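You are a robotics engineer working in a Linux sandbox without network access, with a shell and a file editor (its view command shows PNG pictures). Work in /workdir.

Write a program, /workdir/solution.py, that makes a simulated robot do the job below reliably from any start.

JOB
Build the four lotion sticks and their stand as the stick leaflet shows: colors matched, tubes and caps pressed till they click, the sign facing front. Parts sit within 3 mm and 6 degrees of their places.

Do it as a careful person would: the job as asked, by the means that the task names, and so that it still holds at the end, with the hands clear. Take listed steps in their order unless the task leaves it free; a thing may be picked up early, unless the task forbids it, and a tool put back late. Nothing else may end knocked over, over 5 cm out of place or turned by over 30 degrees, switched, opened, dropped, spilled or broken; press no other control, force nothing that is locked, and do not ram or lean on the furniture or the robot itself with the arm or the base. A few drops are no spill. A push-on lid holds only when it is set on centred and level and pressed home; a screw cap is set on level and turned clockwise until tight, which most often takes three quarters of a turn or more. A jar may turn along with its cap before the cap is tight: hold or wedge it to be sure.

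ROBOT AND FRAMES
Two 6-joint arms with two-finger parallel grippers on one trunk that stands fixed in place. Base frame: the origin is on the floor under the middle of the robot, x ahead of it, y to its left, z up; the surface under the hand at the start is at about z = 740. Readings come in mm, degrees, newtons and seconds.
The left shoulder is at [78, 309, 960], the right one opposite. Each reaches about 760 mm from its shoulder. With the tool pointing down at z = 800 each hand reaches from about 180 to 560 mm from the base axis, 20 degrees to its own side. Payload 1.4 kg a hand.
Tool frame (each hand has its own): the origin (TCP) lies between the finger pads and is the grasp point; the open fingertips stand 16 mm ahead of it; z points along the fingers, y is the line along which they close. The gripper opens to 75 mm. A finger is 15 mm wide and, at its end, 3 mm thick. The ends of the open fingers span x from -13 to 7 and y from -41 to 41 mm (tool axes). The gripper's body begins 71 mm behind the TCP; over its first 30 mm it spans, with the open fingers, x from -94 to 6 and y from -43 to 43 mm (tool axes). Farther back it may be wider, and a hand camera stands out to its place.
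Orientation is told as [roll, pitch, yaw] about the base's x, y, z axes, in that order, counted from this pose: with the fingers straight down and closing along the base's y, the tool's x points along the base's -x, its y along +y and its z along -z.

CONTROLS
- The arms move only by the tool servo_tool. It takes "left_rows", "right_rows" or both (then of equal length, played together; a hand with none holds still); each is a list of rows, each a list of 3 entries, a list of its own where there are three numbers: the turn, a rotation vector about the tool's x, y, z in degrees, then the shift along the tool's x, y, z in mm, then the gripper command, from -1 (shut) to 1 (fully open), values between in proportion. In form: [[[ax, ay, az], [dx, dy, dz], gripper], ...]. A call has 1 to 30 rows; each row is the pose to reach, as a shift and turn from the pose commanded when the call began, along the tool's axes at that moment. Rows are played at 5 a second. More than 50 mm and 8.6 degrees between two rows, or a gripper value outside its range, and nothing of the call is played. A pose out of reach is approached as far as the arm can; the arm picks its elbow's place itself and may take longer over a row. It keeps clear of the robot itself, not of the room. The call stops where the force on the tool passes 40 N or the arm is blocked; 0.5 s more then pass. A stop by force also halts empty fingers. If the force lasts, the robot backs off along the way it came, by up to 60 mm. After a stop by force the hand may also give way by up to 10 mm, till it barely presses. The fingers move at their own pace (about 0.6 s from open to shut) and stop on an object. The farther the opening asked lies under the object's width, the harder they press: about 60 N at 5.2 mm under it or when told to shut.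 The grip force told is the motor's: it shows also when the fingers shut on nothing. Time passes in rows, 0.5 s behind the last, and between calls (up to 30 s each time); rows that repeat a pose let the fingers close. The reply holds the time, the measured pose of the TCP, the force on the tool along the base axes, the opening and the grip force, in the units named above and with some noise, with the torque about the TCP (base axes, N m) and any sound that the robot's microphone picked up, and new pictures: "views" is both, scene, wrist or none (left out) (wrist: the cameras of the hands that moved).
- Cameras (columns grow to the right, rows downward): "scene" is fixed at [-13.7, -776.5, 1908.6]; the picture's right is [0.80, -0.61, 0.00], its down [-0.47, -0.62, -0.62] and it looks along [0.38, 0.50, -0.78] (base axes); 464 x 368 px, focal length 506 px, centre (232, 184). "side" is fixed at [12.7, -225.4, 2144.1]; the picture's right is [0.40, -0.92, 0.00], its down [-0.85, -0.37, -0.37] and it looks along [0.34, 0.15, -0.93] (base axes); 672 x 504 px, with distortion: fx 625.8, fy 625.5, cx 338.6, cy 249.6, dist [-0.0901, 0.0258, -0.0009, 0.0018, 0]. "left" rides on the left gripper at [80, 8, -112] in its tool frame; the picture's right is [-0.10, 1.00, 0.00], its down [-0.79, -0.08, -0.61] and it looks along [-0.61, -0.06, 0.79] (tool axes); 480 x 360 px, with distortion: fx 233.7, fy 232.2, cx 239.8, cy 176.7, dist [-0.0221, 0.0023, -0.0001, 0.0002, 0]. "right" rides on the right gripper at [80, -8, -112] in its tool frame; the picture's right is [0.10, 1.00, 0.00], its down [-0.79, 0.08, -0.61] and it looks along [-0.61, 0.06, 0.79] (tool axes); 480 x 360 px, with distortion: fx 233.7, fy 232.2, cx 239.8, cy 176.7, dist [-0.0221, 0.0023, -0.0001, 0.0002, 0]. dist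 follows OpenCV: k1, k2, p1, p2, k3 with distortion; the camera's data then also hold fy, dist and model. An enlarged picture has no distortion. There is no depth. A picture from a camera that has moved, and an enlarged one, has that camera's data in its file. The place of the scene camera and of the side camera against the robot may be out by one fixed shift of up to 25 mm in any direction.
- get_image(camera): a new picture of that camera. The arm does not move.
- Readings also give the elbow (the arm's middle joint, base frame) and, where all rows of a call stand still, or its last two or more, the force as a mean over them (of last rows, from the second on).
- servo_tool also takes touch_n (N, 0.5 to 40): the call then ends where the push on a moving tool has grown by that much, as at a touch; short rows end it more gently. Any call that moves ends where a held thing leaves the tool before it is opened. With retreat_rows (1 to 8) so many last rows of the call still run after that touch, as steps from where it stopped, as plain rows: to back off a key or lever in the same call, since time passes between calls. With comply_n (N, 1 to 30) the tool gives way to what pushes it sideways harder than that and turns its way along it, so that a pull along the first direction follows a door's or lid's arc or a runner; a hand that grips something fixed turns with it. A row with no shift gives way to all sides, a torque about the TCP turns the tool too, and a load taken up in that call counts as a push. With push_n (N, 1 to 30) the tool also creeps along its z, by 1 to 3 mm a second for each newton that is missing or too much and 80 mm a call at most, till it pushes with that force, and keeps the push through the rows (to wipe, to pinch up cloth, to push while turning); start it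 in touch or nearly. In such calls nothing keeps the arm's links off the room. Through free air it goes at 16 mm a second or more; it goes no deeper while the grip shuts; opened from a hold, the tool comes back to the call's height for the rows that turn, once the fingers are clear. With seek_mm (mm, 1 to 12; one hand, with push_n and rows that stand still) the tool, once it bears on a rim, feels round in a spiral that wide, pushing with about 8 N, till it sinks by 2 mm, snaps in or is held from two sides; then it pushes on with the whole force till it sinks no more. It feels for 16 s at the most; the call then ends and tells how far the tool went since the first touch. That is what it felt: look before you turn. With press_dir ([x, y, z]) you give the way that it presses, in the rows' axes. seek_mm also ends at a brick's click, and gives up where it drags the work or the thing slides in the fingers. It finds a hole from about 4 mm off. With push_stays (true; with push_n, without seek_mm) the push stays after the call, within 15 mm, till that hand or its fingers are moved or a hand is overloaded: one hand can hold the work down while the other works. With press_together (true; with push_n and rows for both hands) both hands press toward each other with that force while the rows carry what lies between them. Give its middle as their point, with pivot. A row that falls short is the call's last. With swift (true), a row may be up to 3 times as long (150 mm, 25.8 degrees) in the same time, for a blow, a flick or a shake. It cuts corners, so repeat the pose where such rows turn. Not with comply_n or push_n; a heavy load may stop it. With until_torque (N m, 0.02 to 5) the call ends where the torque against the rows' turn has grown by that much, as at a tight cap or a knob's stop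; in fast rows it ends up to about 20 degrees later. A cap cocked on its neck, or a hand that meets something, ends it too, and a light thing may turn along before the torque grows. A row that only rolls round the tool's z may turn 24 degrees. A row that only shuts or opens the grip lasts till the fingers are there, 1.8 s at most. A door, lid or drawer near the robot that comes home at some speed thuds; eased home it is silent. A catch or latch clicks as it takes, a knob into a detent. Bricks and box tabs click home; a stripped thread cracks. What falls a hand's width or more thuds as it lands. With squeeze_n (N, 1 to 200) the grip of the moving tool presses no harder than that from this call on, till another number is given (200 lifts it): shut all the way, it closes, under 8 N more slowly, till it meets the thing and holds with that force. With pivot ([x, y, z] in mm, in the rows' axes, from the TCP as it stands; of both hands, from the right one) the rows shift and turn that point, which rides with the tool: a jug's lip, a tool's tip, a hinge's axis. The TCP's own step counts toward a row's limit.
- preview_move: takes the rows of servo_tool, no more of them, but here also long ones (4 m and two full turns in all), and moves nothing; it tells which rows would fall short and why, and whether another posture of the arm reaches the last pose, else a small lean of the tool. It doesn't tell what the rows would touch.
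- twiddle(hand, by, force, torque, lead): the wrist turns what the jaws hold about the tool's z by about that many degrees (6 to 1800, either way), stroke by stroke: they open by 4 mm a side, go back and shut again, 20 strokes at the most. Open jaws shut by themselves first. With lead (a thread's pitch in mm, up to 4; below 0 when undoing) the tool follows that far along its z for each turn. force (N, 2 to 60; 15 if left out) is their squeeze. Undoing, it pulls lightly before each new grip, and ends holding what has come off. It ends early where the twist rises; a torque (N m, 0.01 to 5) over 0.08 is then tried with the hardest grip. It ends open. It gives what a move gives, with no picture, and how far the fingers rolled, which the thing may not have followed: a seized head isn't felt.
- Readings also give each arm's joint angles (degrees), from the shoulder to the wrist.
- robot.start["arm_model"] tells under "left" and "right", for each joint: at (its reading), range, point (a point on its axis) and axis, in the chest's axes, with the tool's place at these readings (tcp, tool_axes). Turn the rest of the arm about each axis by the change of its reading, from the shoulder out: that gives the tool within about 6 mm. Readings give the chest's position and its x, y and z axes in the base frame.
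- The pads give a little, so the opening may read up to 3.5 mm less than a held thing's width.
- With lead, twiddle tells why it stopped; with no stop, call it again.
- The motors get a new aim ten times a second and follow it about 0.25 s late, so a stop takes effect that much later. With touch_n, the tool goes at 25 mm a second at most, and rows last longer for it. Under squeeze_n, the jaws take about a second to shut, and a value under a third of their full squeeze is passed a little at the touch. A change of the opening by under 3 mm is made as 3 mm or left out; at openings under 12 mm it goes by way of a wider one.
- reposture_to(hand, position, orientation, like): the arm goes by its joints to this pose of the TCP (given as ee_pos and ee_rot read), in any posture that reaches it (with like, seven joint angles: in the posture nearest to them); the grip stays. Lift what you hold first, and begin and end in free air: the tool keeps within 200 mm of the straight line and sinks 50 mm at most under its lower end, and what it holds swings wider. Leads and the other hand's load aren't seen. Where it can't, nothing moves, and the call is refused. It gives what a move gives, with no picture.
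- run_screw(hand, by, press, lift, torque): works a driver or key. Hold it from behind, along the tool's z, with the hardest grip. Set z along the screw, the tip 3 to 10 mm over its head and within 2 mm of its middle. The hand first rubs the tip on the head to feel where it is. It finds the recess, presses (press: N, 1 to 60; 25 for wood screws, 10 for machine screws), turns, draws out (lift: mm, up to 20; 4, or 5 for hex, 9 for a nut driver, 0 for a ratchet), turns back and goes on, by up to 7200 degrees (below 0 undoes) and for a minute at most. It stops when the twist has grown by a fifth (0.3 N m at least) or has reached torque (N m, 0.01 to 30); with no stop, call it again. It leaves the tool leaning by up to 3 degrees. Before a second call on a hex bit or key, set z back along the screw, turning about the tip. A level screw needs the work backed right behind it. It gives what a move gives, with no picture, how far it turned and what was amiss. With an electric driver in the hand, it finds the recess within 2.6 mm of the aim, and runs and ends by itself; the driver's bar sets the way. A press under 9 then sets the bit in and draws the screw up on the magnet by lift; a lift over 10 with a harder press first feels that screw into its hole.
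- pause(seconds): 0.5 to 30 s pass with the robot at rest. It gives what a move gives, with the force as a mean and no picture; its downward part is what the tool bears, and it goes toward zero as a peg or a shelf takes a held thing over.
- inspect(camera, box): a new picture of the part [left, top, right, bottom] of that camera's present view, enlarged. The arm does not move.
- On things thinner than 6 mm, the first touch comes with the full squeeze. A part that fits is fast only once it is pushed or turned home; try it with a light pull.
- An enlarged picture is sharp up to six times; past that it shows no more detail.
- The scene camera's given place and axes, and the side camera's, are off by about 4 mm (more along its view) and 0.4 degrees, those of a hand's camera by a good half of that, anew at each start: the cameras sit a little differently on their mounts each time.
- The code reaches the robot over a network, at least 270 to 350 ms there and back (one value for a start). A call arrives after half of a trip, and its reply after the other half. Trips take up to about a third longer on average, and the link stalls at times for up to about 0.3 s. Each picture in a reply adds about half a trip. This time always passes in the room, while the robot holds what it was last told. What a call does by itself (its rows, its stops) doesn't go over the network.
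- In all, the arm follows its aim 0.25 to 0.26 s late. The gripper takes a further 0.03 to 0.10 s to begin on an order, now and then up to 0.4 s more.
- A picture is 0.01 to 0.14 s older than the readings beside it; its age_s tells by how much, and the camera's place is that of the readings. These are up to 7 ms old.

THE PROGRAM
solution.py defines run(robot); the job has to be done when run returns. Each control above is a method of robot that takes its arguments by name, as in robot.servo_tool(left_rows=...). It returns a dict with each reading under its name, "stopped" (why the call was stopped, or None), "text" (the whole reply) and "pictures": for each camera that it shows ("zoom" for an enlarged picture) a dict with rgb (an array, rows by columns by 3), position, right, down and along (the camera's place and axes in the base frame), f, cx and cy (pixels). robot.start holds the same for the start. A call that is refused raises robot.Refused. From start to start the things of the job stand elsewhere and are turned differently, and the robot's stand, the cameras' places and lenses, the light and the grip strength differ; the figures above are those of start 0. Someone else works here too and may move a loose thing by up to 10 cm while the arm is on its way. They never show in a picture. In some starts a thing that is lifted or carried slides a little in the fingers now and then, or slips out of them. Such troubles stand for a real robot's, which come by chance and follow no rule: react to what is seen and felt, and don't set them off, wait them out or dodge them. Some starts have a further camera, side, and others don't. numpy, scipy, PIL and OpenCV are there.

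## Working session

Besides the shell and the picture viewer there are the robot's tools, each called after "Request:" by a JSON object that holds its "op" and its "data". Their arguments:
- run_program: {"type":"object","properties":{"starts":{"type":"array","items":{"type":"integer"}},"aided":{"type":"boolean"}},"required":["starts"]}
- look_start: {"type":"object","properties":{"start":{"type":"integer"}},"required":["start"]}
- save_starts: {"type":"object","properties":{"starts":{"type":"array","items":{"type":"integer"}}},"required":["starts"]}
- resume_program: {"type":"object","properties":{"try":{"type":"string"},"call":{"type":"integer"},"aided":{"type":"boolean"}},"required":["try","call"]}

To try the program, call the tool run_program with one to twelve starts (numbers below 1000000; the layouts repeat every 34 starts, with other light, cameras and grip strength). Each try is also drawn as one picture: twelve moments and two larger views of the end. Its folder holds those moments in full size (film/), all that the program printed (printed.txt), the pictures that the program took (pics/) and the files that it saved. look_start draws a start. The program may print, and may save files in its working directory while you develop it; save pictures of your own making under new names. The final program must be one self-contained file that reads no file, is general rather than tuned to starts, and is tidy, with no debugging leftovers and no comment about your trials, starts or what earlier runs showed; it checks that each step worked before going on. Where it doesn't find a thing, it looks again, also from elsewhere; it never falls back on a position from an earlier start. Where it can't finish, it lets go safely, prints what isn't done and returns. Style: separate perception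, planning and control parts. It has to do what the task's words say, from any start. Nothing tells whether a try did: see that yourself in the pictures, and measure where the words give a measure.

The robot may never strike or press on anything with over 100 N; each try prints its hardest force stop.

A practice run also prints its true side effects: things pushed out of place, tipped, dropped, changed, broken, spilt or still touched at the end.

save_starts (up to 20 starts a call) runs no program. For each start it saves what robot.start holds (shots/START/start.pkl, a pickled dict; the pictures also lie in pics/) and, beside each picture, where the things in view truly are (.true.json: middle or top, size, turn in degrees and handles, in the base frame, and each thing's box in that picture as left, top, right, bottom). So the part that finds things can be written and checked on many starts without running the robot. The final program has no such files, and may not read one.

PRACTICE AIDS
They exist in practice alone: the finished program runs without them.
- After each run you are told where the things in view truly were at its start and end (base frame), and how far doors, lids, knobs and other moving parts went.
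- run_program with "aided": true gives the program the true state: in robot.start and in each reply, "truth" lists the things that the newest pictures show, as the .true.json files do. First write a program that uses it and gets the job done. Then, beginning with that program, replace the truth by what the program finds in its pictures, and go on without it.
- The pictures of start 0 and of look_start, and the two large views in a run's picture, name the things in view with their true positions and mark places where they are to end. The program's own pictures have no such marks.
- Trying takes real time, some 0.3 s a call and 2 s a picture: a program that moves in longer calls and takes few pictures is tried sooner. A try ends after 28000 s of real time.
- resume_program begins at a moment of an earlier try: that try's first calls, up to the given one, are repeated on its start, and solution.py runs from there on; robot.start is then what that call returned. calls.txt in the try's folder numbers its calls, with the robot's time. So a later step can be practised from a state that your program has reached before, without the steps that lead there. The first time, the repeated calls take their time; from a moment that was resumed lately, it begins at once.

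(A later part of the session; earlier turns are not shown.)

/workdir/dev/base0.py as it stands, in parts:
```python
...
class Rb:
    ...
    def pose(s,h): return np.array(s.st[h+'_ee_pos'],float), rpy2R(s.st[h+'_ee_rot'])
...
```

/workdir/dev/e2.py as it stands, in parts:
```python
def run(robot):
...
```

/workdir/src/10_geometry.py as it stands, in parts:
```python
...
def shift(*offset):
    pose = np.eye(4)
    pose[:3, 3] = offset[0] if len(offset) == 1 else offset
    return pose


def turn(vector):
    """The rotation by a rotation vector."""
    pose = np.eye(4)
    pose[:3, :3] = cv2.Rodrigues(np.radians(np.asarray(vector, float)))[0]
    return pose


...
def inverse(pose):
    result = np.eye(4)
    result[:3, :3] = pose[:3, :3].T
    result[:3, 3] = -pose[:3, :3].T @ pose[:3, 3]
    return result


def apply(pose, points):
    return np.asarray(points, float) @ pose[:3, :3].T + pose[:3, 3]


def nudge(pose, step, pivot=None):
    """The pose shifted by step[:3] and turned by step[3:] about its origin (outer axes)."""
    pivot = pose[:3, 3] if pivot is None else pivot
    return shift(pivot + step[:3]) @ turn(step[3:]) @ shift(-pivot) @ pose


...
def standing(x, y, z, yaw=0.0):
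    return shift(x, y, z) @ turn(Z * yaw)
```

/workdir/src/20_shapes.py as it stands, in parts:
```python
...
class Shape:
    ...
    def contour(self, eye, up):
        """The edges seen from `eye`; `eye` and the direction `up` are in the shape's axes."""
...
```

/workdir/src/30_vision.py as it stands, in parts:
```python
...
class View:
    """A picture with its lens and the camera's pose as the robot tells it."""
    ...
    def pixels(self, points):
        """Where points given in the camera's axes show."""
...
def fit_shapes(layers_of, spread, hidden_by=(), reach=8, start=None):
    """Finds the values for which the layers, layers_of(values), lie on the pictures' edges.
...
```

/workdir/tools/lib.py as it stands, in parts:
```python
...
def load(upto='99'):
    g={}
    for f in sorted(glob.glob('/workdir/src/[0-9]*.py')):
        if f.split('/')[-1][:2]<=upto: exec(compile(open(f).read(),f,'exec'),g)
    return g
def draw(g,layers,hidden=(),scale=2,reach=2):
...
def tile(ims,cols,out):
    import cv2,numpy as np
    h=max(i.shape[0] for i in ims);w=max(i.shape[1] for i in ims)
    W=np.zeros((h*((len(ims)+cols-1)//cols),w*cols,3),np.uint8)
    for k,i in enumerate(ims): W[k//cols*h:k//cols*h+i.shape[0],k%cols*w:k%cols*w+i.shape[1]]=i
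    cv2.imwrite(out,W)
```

View /tmp/004_start38.png

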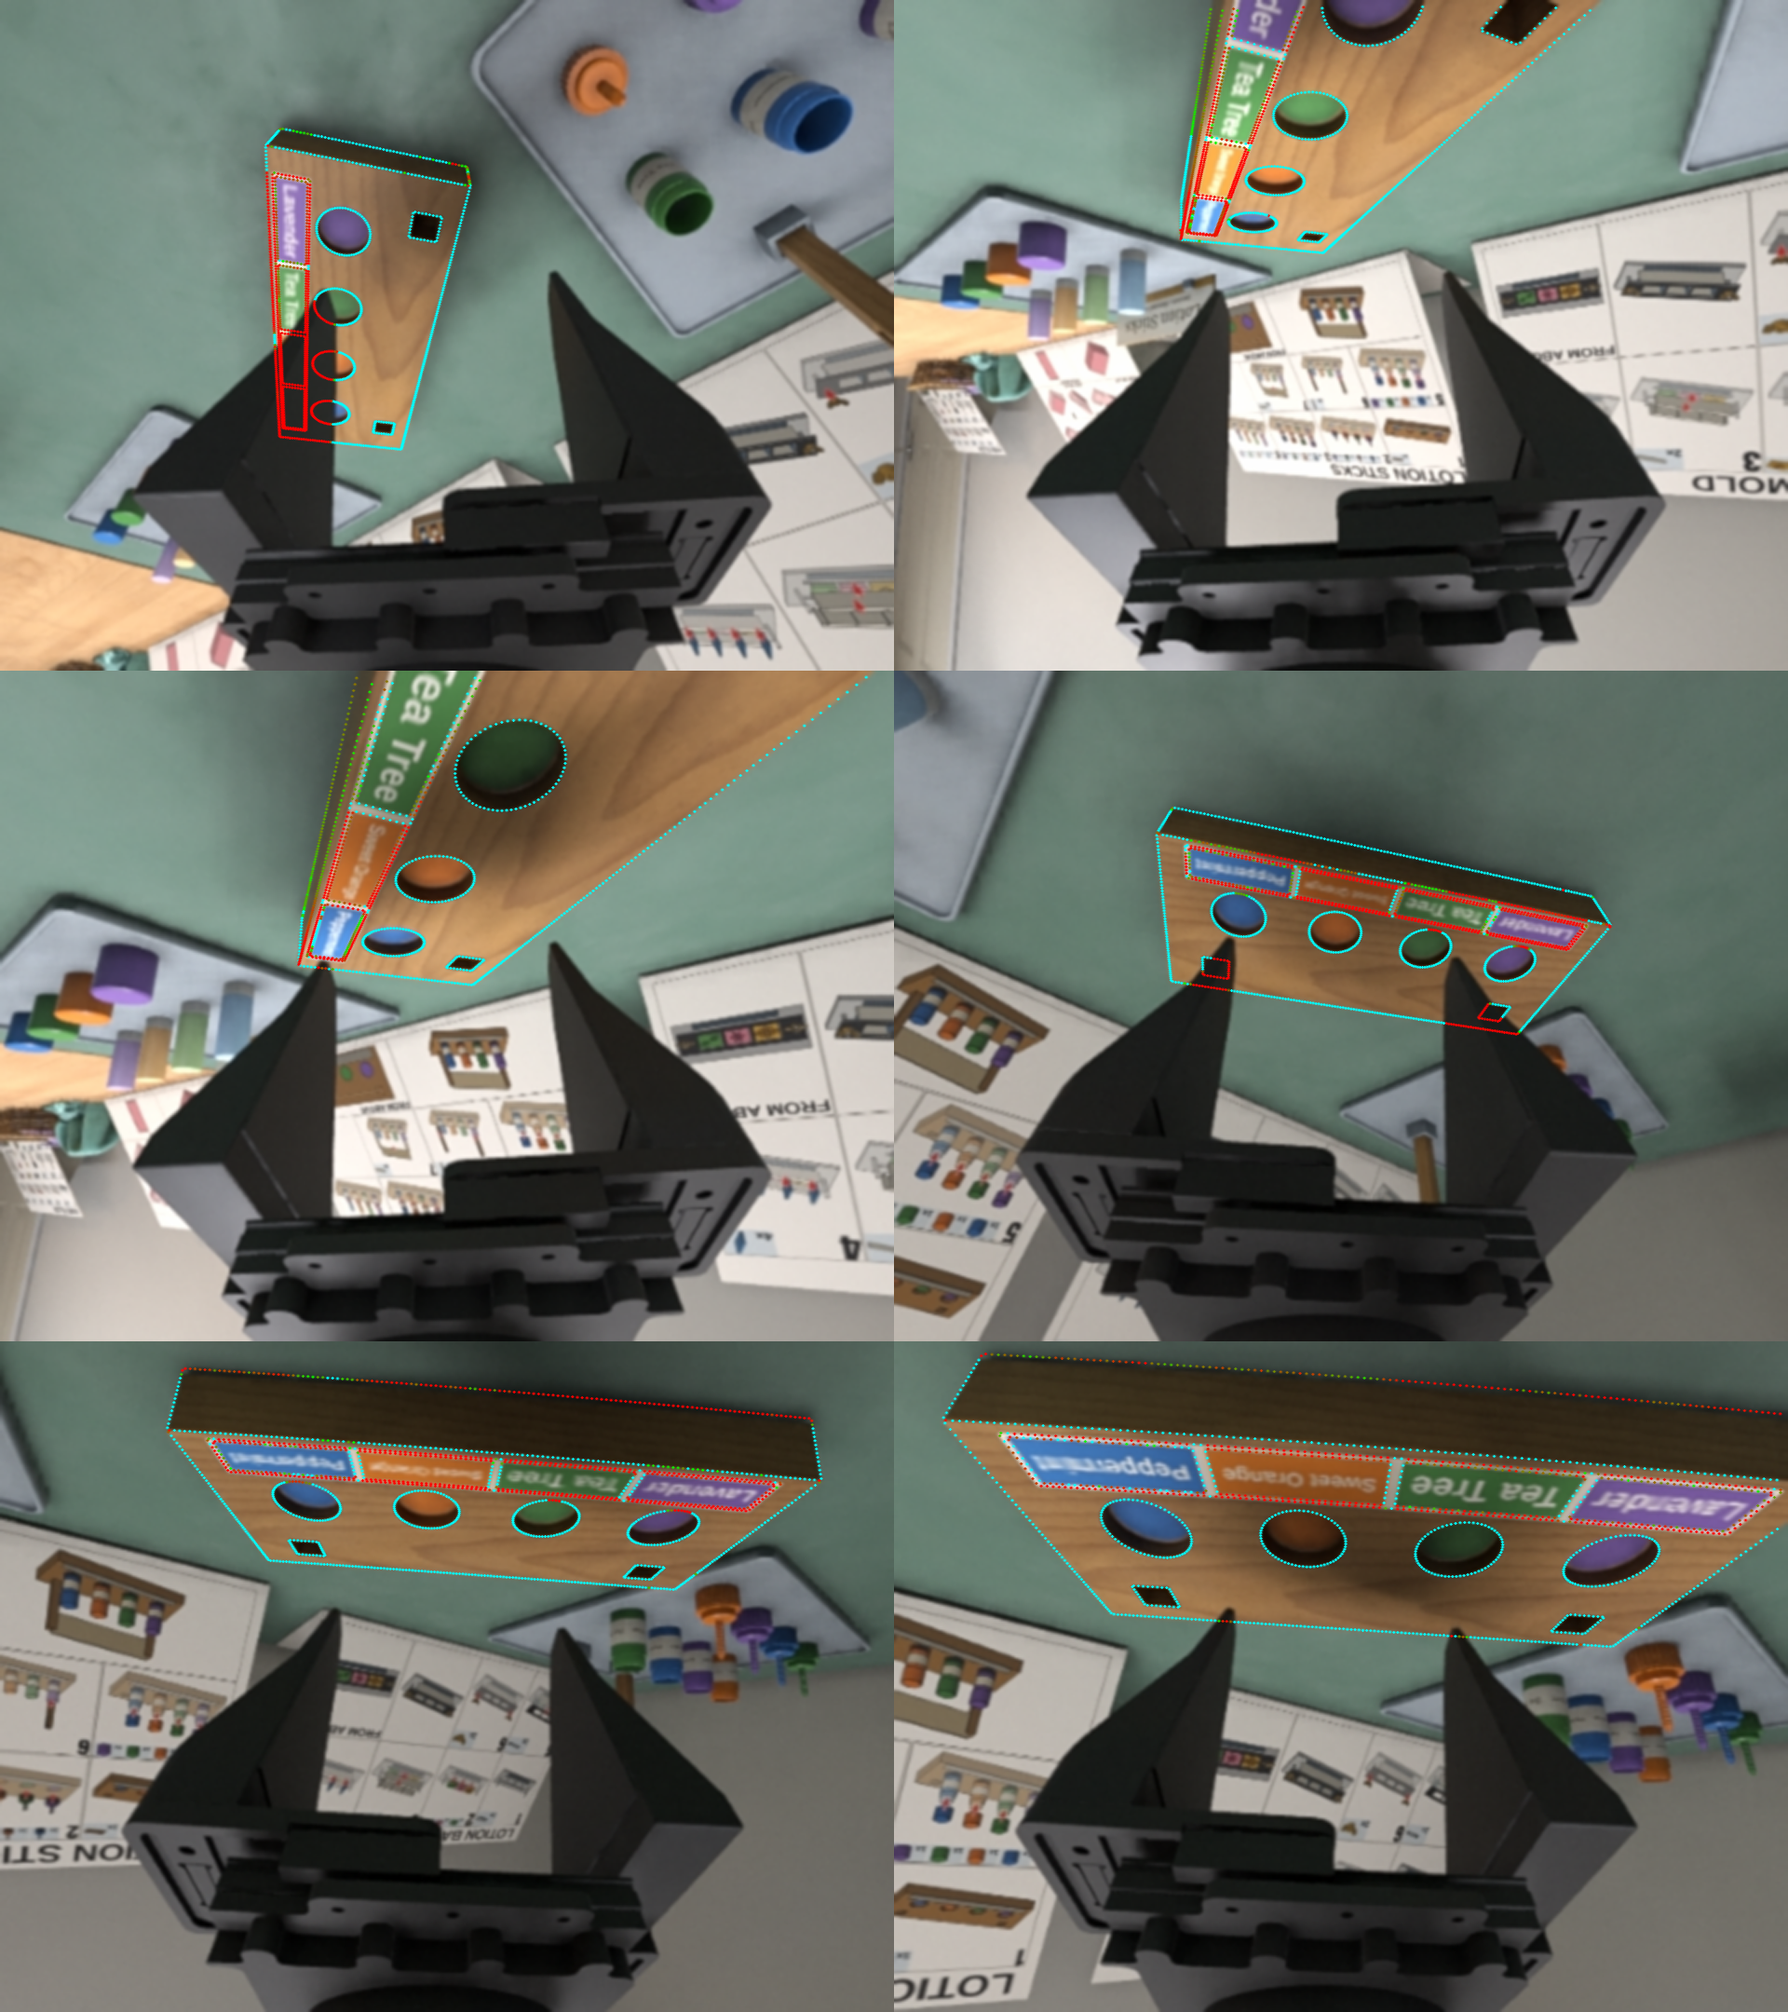

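```bash
cd /workdir; cat > /tmp/t2.py <<'E'
import sys;sys.path.insert(0,'/workdir/tools')
from lib import *
g=load();globals().update(g)
np.set_printoptions(precision=2,suppress=True,linewidth=200)
out=pickle.load(open('/tmp/cal.pkl','rb'))
st0=pickle.load(open('shots/4/start.pkl','rb'))
def chain(m,q):
    T=np.eye(4);ax=[];pt=[]
    for i in(0,1,3,4,5,6):
        a=np.array(m['axis'][i]);p=np.array(m['point'][i])+[0,0,960]
        ax.append(T[:3,:3]@a);pt.append(apply(T,p))
        T=T@shift(p)@turn(a*(q[i]-m['at'][i]))@shift(-p)
    tool=shift(np.array(m['tcp'])+[0,0,960]);tool[:3,:3]=np.array(m['tool_axes']).T
    return T@tool,np.array(ax),np.array(pt)
for run in('004_start4','004_start38'):
  for h in('left','right'):
    m=st0['arm_model'][h];A=[];b=[];Wt=[];prev=None;names=None
    for k in range(19):
        st,cam,true,r=out[run,h,k];q=np.array(st[h+'_joint angles'])
        T,ax,pt=chain(m,q)
        if k==0: print('fk err',T[:3,3]-st[h+'_ee_pos'])
        c=cam[:3,3];rad=np.pi/180
        col=lambda a,p:np.r_[np.cross(a,c-p)*rad,a]
        J=np.stack([col(a,p) for a,p in zip(ax,pt)],1)
        B=np.stack([np.r_[e,0,0,0] for e in np.eye(3)]+[col(e,pt[0]) for e in np.eye(3)],1)
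        C=np.stack([np.r_[e,0,0,0] for e in cam[:3,:3].T]+[np.r_[0,0,0,e] for e in cam[:3,:3].T],1)
        # gravity torque approx
        masses=[(1.3,(pt[1]+pt[2])/2,1),(1.0,(pt[2]+pt[3])/2,2),(.5,pt[4],3),(1.0,(pt[5]+T[:3,3])/2,5)]
        tau=np.array([sum(mm*np.cross(pp-pt[j],[0,0,-9.81e-3])@ax[j] for mm,pp,n in masses if n>=j) for j in range(6)])
        q6=q[[0,1,3,4,5,6]]
        sg=np.zeros(6) if prev is None else np.where(abs(q6-prev)>.3,np.sign(q6-prev),sg);prev=q6
        A.append(np.hstack([B,J,C,J*tau,J*sg]));b.append(r[0]);Wt.append(np.linalg.inv(r[1]+np.diag([.3,.3,.3,.03,.03,.03])**2))
    for name,sig in dict(base=[8]*3+[2]*3+[0]*24,joint=[3]*3+[0,0,.5]+[2]*6+[2]*3+[.3]*3+[0]*12,flex=[3]*3+[0,0,.5]+[2]*6+[2]*3+[.3]*3+[.3]*6+[0]*6,all=[3]*3+[0,0,.5]+[2]*6+[2]*3+[.3]*3+[.3]*6+[.2]*6,allb=[5]*3+[1,1,1]+[2]*6+[2]*3+[.3]*3+[.3]*6+[.2]*6).items():
        sig=np.array(sig)+1e-6
        H=sum(a.T@w@a for a,w in zip(A,Wt))+np.diag(1/sig**2);x=np.linalg.solve(H,sum(a.T@w@y for a,w,y in zip(A,Wt,b)))
        res=np.array([y-a@x for a,y in zip(A,b)])
        print(run,h,name,'chi',round(sum(e@w@e for e,w in zip(res,Wt)),1),'rms',np.sqrt((res**2).mean(0)),'\n    ',x[:6],x[6:12],x[12:18],x[18:24],x[24:])
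E
python3 /tmp/t2.py
```

```text
fk err [-0.22  0.1  -0.26]
004_start4 left base chi 1948.1 rms [2.54 1.39 2.39 0.24 0.25 0.15] 
     [-11.23 -13.4  -30.12  -1.95  -3.11   1.08] [-0. -0. -0. -0.  0.  0.] [ 0.  0. -0. -0.  0. -0.] [ 0.  0. -0.  0. -0.  0.] [-0.  0. -0.  0.  0. -0.]
004_start4 left joint chi 163.7 rms [0.6  0.79 0.89 0.12 0.15 0.13] 
     [-17.62  -4.89   1.66   0.    -0.     0.03] [-0.5   0.54  0.17 -3.96  0.25  0.56] [ 1.4   0.23  0.4  -0.27  0.   -0.08] [ 0.  0.  0.  0. -0. -0.] [-0. -0. -0.  0.  0.  0.]
004_start4 left flex chi 125.2 rms [0.47 0.84 0.92 0.11 0.18 0.14] 
     [-14.81  -5.62   1.66   0.    -0.     0.02] [-0.37 -1.5   0.86 -4.25  0.28  0.66] [ 1.25 -2.13  2.37 -0.15  0.04 -0.05] [ 0.    0.09  0.07  0.2  -0.24  0.  ] [-0. -0. -0.  0.  0.  0.]
004_start4 left all chi 92.6 rms [0.43 0.76 0.79 0.12 0.16 0.12] 
     [-15.27  -6.38   2.05   0.    -0.     0.03] [-0.5  -1.2   1.25 -4.27  0.21  0.56] [ 1.22 -1.84  1.46 -0.18  0.04 -0.04] [ 0.    0.09 -0.03  0.17 -0.18  0.  ] [-0.04 -0.03 -0.    0.03  0.02  0.01]
004_start4 left allb chi 77.7 rms [0.4  0.69 0.85 0.1  0.15 0.09] 
     [-16.5   -5.33   1.95   0.27  -0.32   0.11] [-0.43 -0.44  0.62 -4.07 -0.09  0.66] [ 1.24 -1.78  1.43 -0.18  0.03 -0.05] [ 0.    0.06 -0.01  0.14 -0.29  0.  ] [-0.05 -0.04 -0.01  0.02  0.01 -0.01]
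fk err [-0.13  0.13  0.2 ]
004_start4 right base chi 839.6 rms [1.78 1.   0.51 0.26 0.19 0.23] 
     [  8.96 -10.66  -4.91   0.11   0.16   1.69] [ 0.  0.  0.  0. -0. -0.] [ 0.  0.  0. -0.  0. -0.] [ 0.  0.  0.  0. -0.  0.] [-0. -0. -0.  0.  0.  0.]
004_start4 right joint chi 184.9 rms [0.69 0.74 0.72 0.15 0.09 0.17] 
     [ 0.6  -4.34 -4.42 -0.   -0.   -0.  ] [-0.01  0.11  0.14 -0.41 -0.92 -1.28] [ 2.69  1.58  2.21  0.12  0.19 -0.09] [0. 0. 0. 0. 0. 0.] [-0. -0. -0.  0.  0.  0.]
004_start4 right flex chi 156.5 rms [0.56 0.79 0.72 0.16 0.09 0.17] 
     [ 2.3  -3.74 -2.81 -0.   -0.    0.  ] [ 0.04 -1.24  0.15 -0.76 -0.94 -1.23] [ 2.83 -0.56  4.07  0.15  0.15 -0.13] [0.   0.06 0.16 0.09 0.38 0.  ] [-0. -0.  0. -0.  0.  0.]
004_start4 right all chi 113.9 rms [0.57 0.8  0.68 0.17 0.08 0.15] 
     [ 0.58 -3.5  -1.97 -0.   -0.   -0.01] [-0.11 -0.52  0.28 -0.59 -1.01 -1.38] [ 2.75 -0.72  3.39  0.11  0.17 -0.1 ] [0.   0.04 0.02 0.1  0.12 0.  ] [-0.08 -0.04 -0.03 -0.03 -0.09 -0.05]
004_start4 right allb chi 90.0 rms [0.39 0.58 0.52 0.12 0.06 0.09] 
     [ 1.81 -5.32 -2.05 -0.42 -0.46  0.02] [ 0.1  -0.48  0.07 -0.52 -1.41 -0.91] [ 2.36 -1.09  3.46  0.14  0.16 -0.07] [ 0.    0.05  0.04  0.13 -0.1   0.  ] [-0.07 -0.05 -0.02 -0.03 -0.06 -0.04]
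fk err [ 0.02 -0.04  0.54]
004_start38 left base chi 2868.1 rms [3.23 1.66 3.49 0.35 0.47 0.26] 
     [-16.85 -14.22 -29.84  -1.99  -2.9    1.49] [-0. -0. -0. -0.  0.  0.] [ 0. -0. -0.  0.  0. -0.] [ 0.  0. -0.  0.  0.  0.] [-0.  0. -0.  0. -0. -0.]
004_start38 left joint chi 232.6 rms [0.53 0.96 1.51 0.14 0.23 0.2 ] 
     [-17.36  -3.42   2.31   0.    -0.     0.02] [-0.25  0.53  0.12 -3.85  0.25  1.27] [ 2.28 -1.87 -2.64  0.13  0.11 -0.08] [ 0.  0.  0.  0. -0. -0.] [-0. -0. -0.  0.  0.  0.]
004_start38 left flex chi 185.9 rms [0.52 1.07 1.57 0.12 0.3  0.21] 
     [-14.41  -4.02   2.33   0.    -0.     0.01] [-0.09 -1.67  1.01 -4.14  0.27  1.39] [ 2.08 -4.68 -0.34  0.25  0.16 -0.04] [ 0.    0.1   0.04  0.28 -0.18  0.  ] [-0. -0. -0.  0.  0.  0.]
004_start38 left all chi 136.3 rms [0.39 0.96 1.4  0.12 0.26 0.17] 
     [-15.15  -4.92   2.83   0.    -0.     0.02] [-0.27 -1.19  1.38 -4.12  0.18  1.23] [ 1.97 -4.33 -1.5   0.2   0.16 -0.04] [ 0.    0.09 -0.08  0.23 -0.18  0.  ] [-0.06 -0.04 -0.01  0.02 -0.    0.03]
004_start38 left allb chi 108.8 rms [0.57 0.85 1.52 0.09 0.26 0.13] 
     [-16.41  -3.49   2.55   0.45  -0.35   0.06] [-0.22 -0.44  0.64 -3.86 -0.23  1.4 ] [ 1.98 -4.32 -1.54  0.2   0.16 -0.05] [ 0.    0.05 -0.06  0.18 -0.35  0.  ] [-0.07 -0.05 -0.02  0.   -0.01 -0.  ]
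fk err [-0.06  0.41 -0.  ]
004_start38 right base chi 1535.8 rms [1.15 1.68 1.16 0.28 0.27 0.22] 
     [  3.99 -16.41  -2.99  -0.02  -0.04   1.62] [ 0. -0. -0. -0. -0. -0.] [-0. -0. -0.  0.  0. -0.] [ 0.  0.  0.  0.  0. -0.] [ 0. -0.  0. -0. -0.  0.]
004_start38 right joint chi 213.0 rms [0.74 0.79 0.74 0.14 0.11 0.17] 
     [-1.02 -4.51 -4.18 -0.   -0.   -0.01] [-0.09  0.15  0.2  -0.5  -0.91 -1.56] [-0.3   1.39 -4.7   0.09 -0.05 -0.06] [ 0.  0.  0.  0.  0. -0.] [-0. -0. -0.  0. -0.  0.]
004_start38 right flex chi 172.1 rms [0.56 0.83 0.77 0.15 0.11 0.18] 
     [ 2.03 -2.95 -3.81 -0.   -0.   -0.  ] [-0.04 -2.32  1.19 -0.89 -0.95 -1.51] [-0.06 -1.38 -2.34  0.12 -0.1  -0.11] [ 0.    0.11  0.07  0.2   0.63 -0.  ] [-0. -0. -0.  0. -0.  0.]
004_start38 right all chi 112.3 rms [0.53 0.87 0.71 0.18 0.09 0.16] 
     [-0.12 -2.74 -2.39 -0.   -0.   -0.01] [-0.22 -1.4   1.3  -0.72 -1.04 -1.68] [-0.18 -1.83 -2.93  0.06 -0.07 -0.08] [ 0.    0.09 -0.09  0.24  0.21  0.  ] [-0.1  -0.05 -0.04 -0.03 -0.14 -0.07]
004_start38 right allb chi 84.5 rms [0.35 0.65 0.58 0.13 0.07 0.08] 
     [ 1.25 -4.44 -2.8  -0.14 -0.92  0.  ] [ 0.01 -0.78  1.01 -0.63 -1.47 -1.19] [-0.64 -2.14 -2.94  0.12 -0.06 -0.05] [ 0.    0.09 -0.07  0.27 -0.02  0.  ] [-0.09 -0.05 -0.03 -0.03 -0.11 -0.06]
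```

```bash
cd /workdir; cat >> tools/lib.py <<'E'
def calib(g,make,params,obs,sig,iters=5,reach=(8,5,3,2,2)):
    """obs: list of [view, pose(cam<-model), up, hidden]; fits dims + a free pose per obs"""
    import numpy as np
    from scipy.spatial import cKDTree
    names=list(sig);p0=dict(params);params=dict(params);n=len(names)
    for it in range(iters):
        H=np.zeros((n+6*len(obs),)*2);b=np.zeros(len(H));rs=[]
        for j,o in enumerate(obs):
            v,T,up,hid,arg=o
            S=make(*arg,**params)
            r=g['fit_shapes'](lambda x:[g['Layer'](v,S,g['nudge'](T,x),up)],[10,10,10,5,5,5],hid,reach=reach[it]);o[1]=T=g['nudge'](T,r.values)
            c=g['visible_contour'](v,S,T,up,hid);px,nn,sh=g['trace'](v,c,T)
            off,w=g['edge_candidates'](v,c,px,nn,reach[it]);wd=reach[it]/2.5
            pull=w*np.exp(-.5*(off/wd)**2);t=(pull*off).sum(1)/(pull.sum(1)+1e-9);W=pull.sum(1)/(pull.sum(1)+.15)*sh
            J=np.zeros((len(px),len(H)))
            for k,name in enumerate(names):
                q=dict(params);q[name]+=.004
                c2=make(*arg,**q).contour(g['inverse'](T)[:3,3],T[:3,:3].T@up)
                key=lambda c:np.hstack([c.points,c.across*3,c.inner[:,None]])
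                d,i=cKDTree(key(c2)).query(key(c))
                J[:,k]=np.where(d<.03,((v.pixels(g['apply'](T,c2.points[i]))-px)*nn).sum(1)/.004,0)
            for k in range(6):
                J[:,n+6*j+k]=((v.pixels(g['apply'](g['nudge'](T,np.eye(6)[k]*.01),c.points))-px)*nn).sum(1)/.01
            H+=J.T@(J*W[:,None]);b+=J.T@(W*t);rs.append((r.support[0],np.sqrt((W*t*t).sum()/W.sum())))
        s=np.array([sig[k] for k in names]);H[np.arange(n),np.arange(n)]+=1/s**2;b[:n]-=np.array([params[k]-p0[k] for k in names])/s**2
        H[np.arange(n,len(H)),np.arange(n,len(H))]+=.01
        x=np.linalg.solve(H,b);C=np.sqrt(np.diag(np.linalg.inv(H)))
        for k,name in enumerate(names):params[name]+=x[k]
        for j,o in enumerate(obs):o[1]=g['nudge'](o[1],x[n+6*j:n+6*j+6])
    print({k:f'{params[k]:.2f}±{C[i]:.2f}' for i,k in enumerate(names)},np.round(np.mean(rs,0),2))
    return params
E
cat > /tmp/t3.py <<'E'
import sys;sys.path.insert(0,'/workdir/tools')
from lib import *
g=load();globals().update(g)
np.set_printoptions(precision=2,suppress=True,linewidth=200)
rng=np.random.default_rng(0)
def init(run,name,S,W,corr):
    v=View(pickle.load(open(f'/workdir/runs/{run}/{name}.pkl','rb'))['pic']);best=None
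    vz=View(pickle.load(open(f'/workdir/runs/{run}/{name}z.pkl','rb'))['pic'])
    T0=inverse(nudge(v.pose,np.array(corr,float)))@W;up=T0[:3,2]
    for k in range(25):
        x0=rng.normal(size=6)*[6,6,3,0,0,0]
        r=fit_shapes(lambda x:[Layer(v,S,nudge(T0,x),up)],[10,10,10,2,2,2],reach=10,start=x0)
        if best is None or r.support[0]>best.support[0]:best=r
    T=nudge(T0,best.values)
    return [[v,T,up,[]],[vz,T,up,[]]]
ims=[]
for make,col,names,pos,hand,params,sig in [
 (dial_shape,'purple',['dial0','dial1'],(467,299),'L',dict(r=15.0, h=14.0, rb=12.0, hb=20.0, ch=1.2, rs=2.6, hs=51.5),dict(r=.1,h=3,rb=1,hb=3,ch=.5,rs=1,hs=2)),
 (tube_shape,'blue',['tube0','tube1'],(541.5,297),'L',dict(r=15.0, z1=10.0, z2=32.0, hn=42.0, rn=13.5, ri=12.3, h=52.0),dict(r=.1,z1=3,z2=3,hn=3,rn=1,ri=1,h=.2)),
 (cap_shape,'orange',['cap0'],(469,-304),'R',dict(r=16.,ch=1.5,h=30.),dict(r=.2,ch=1,h=.1)),
 (refill_shape,'green',['ref0'],(544,-302),'R',dict(r=11.5,z1=8.,h=58.),dict(r=.3,z1=3,h=.1))]:
    obs=[]
    for run in('004_start4','004_start38'):
        for nm in names:
            corr={'L4':[-9,-3,-6,0,-3.5,1],'L8':[-13,-1,-6,0,-3.2,1.5],'R4':[5,0,-5,0,.3,1.6],'R8':[0,-6,-3,0,.2,1.6]}[hand+run[-1]]
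            obs+=[o+[(col,)] for o in init(run,nm,make(col,**params),standing(*pos,745),corr)]
    p=calib(g,make,params,obs,sig)
    for o in obs[1::2]: ims.append(draw(g,[Layer(o[0],make(col,**p),o[1],o[2])],scale=1))
tile(ims,4,'/tmp/a.png')
E
python3 /tmp/t3.py
```

```text
{'r': '15.07±0.09', 'h': '15.28±0.20', 'rb': '11.55±0.07', 'hb': '22.17±0.22', 'ch': '1.05±0.08', 'rs': '2.75±0.03', 'hs': '49.03±0.97'} [0.63 0.4 ]
{'r': '15.23±0.06', 'z1': '9.52±0.10', 'z2': '31.56±0.13', 'hn': '41.28±0.15', 'rn': '13.27±0.06', 'ri': '12.49±0.06', 'h': '51.74±0.17'} [0.59 0.41]
{'r': '15.94±0.09', 'ch': '1.41±0.19', 'h': '30.01±0.10'} [0.72 0.18]
{'r': '12.01±0.06', 'z1': '8.85±0.14', 'h': '57.99±0.10'} [0.77 0.38]
```

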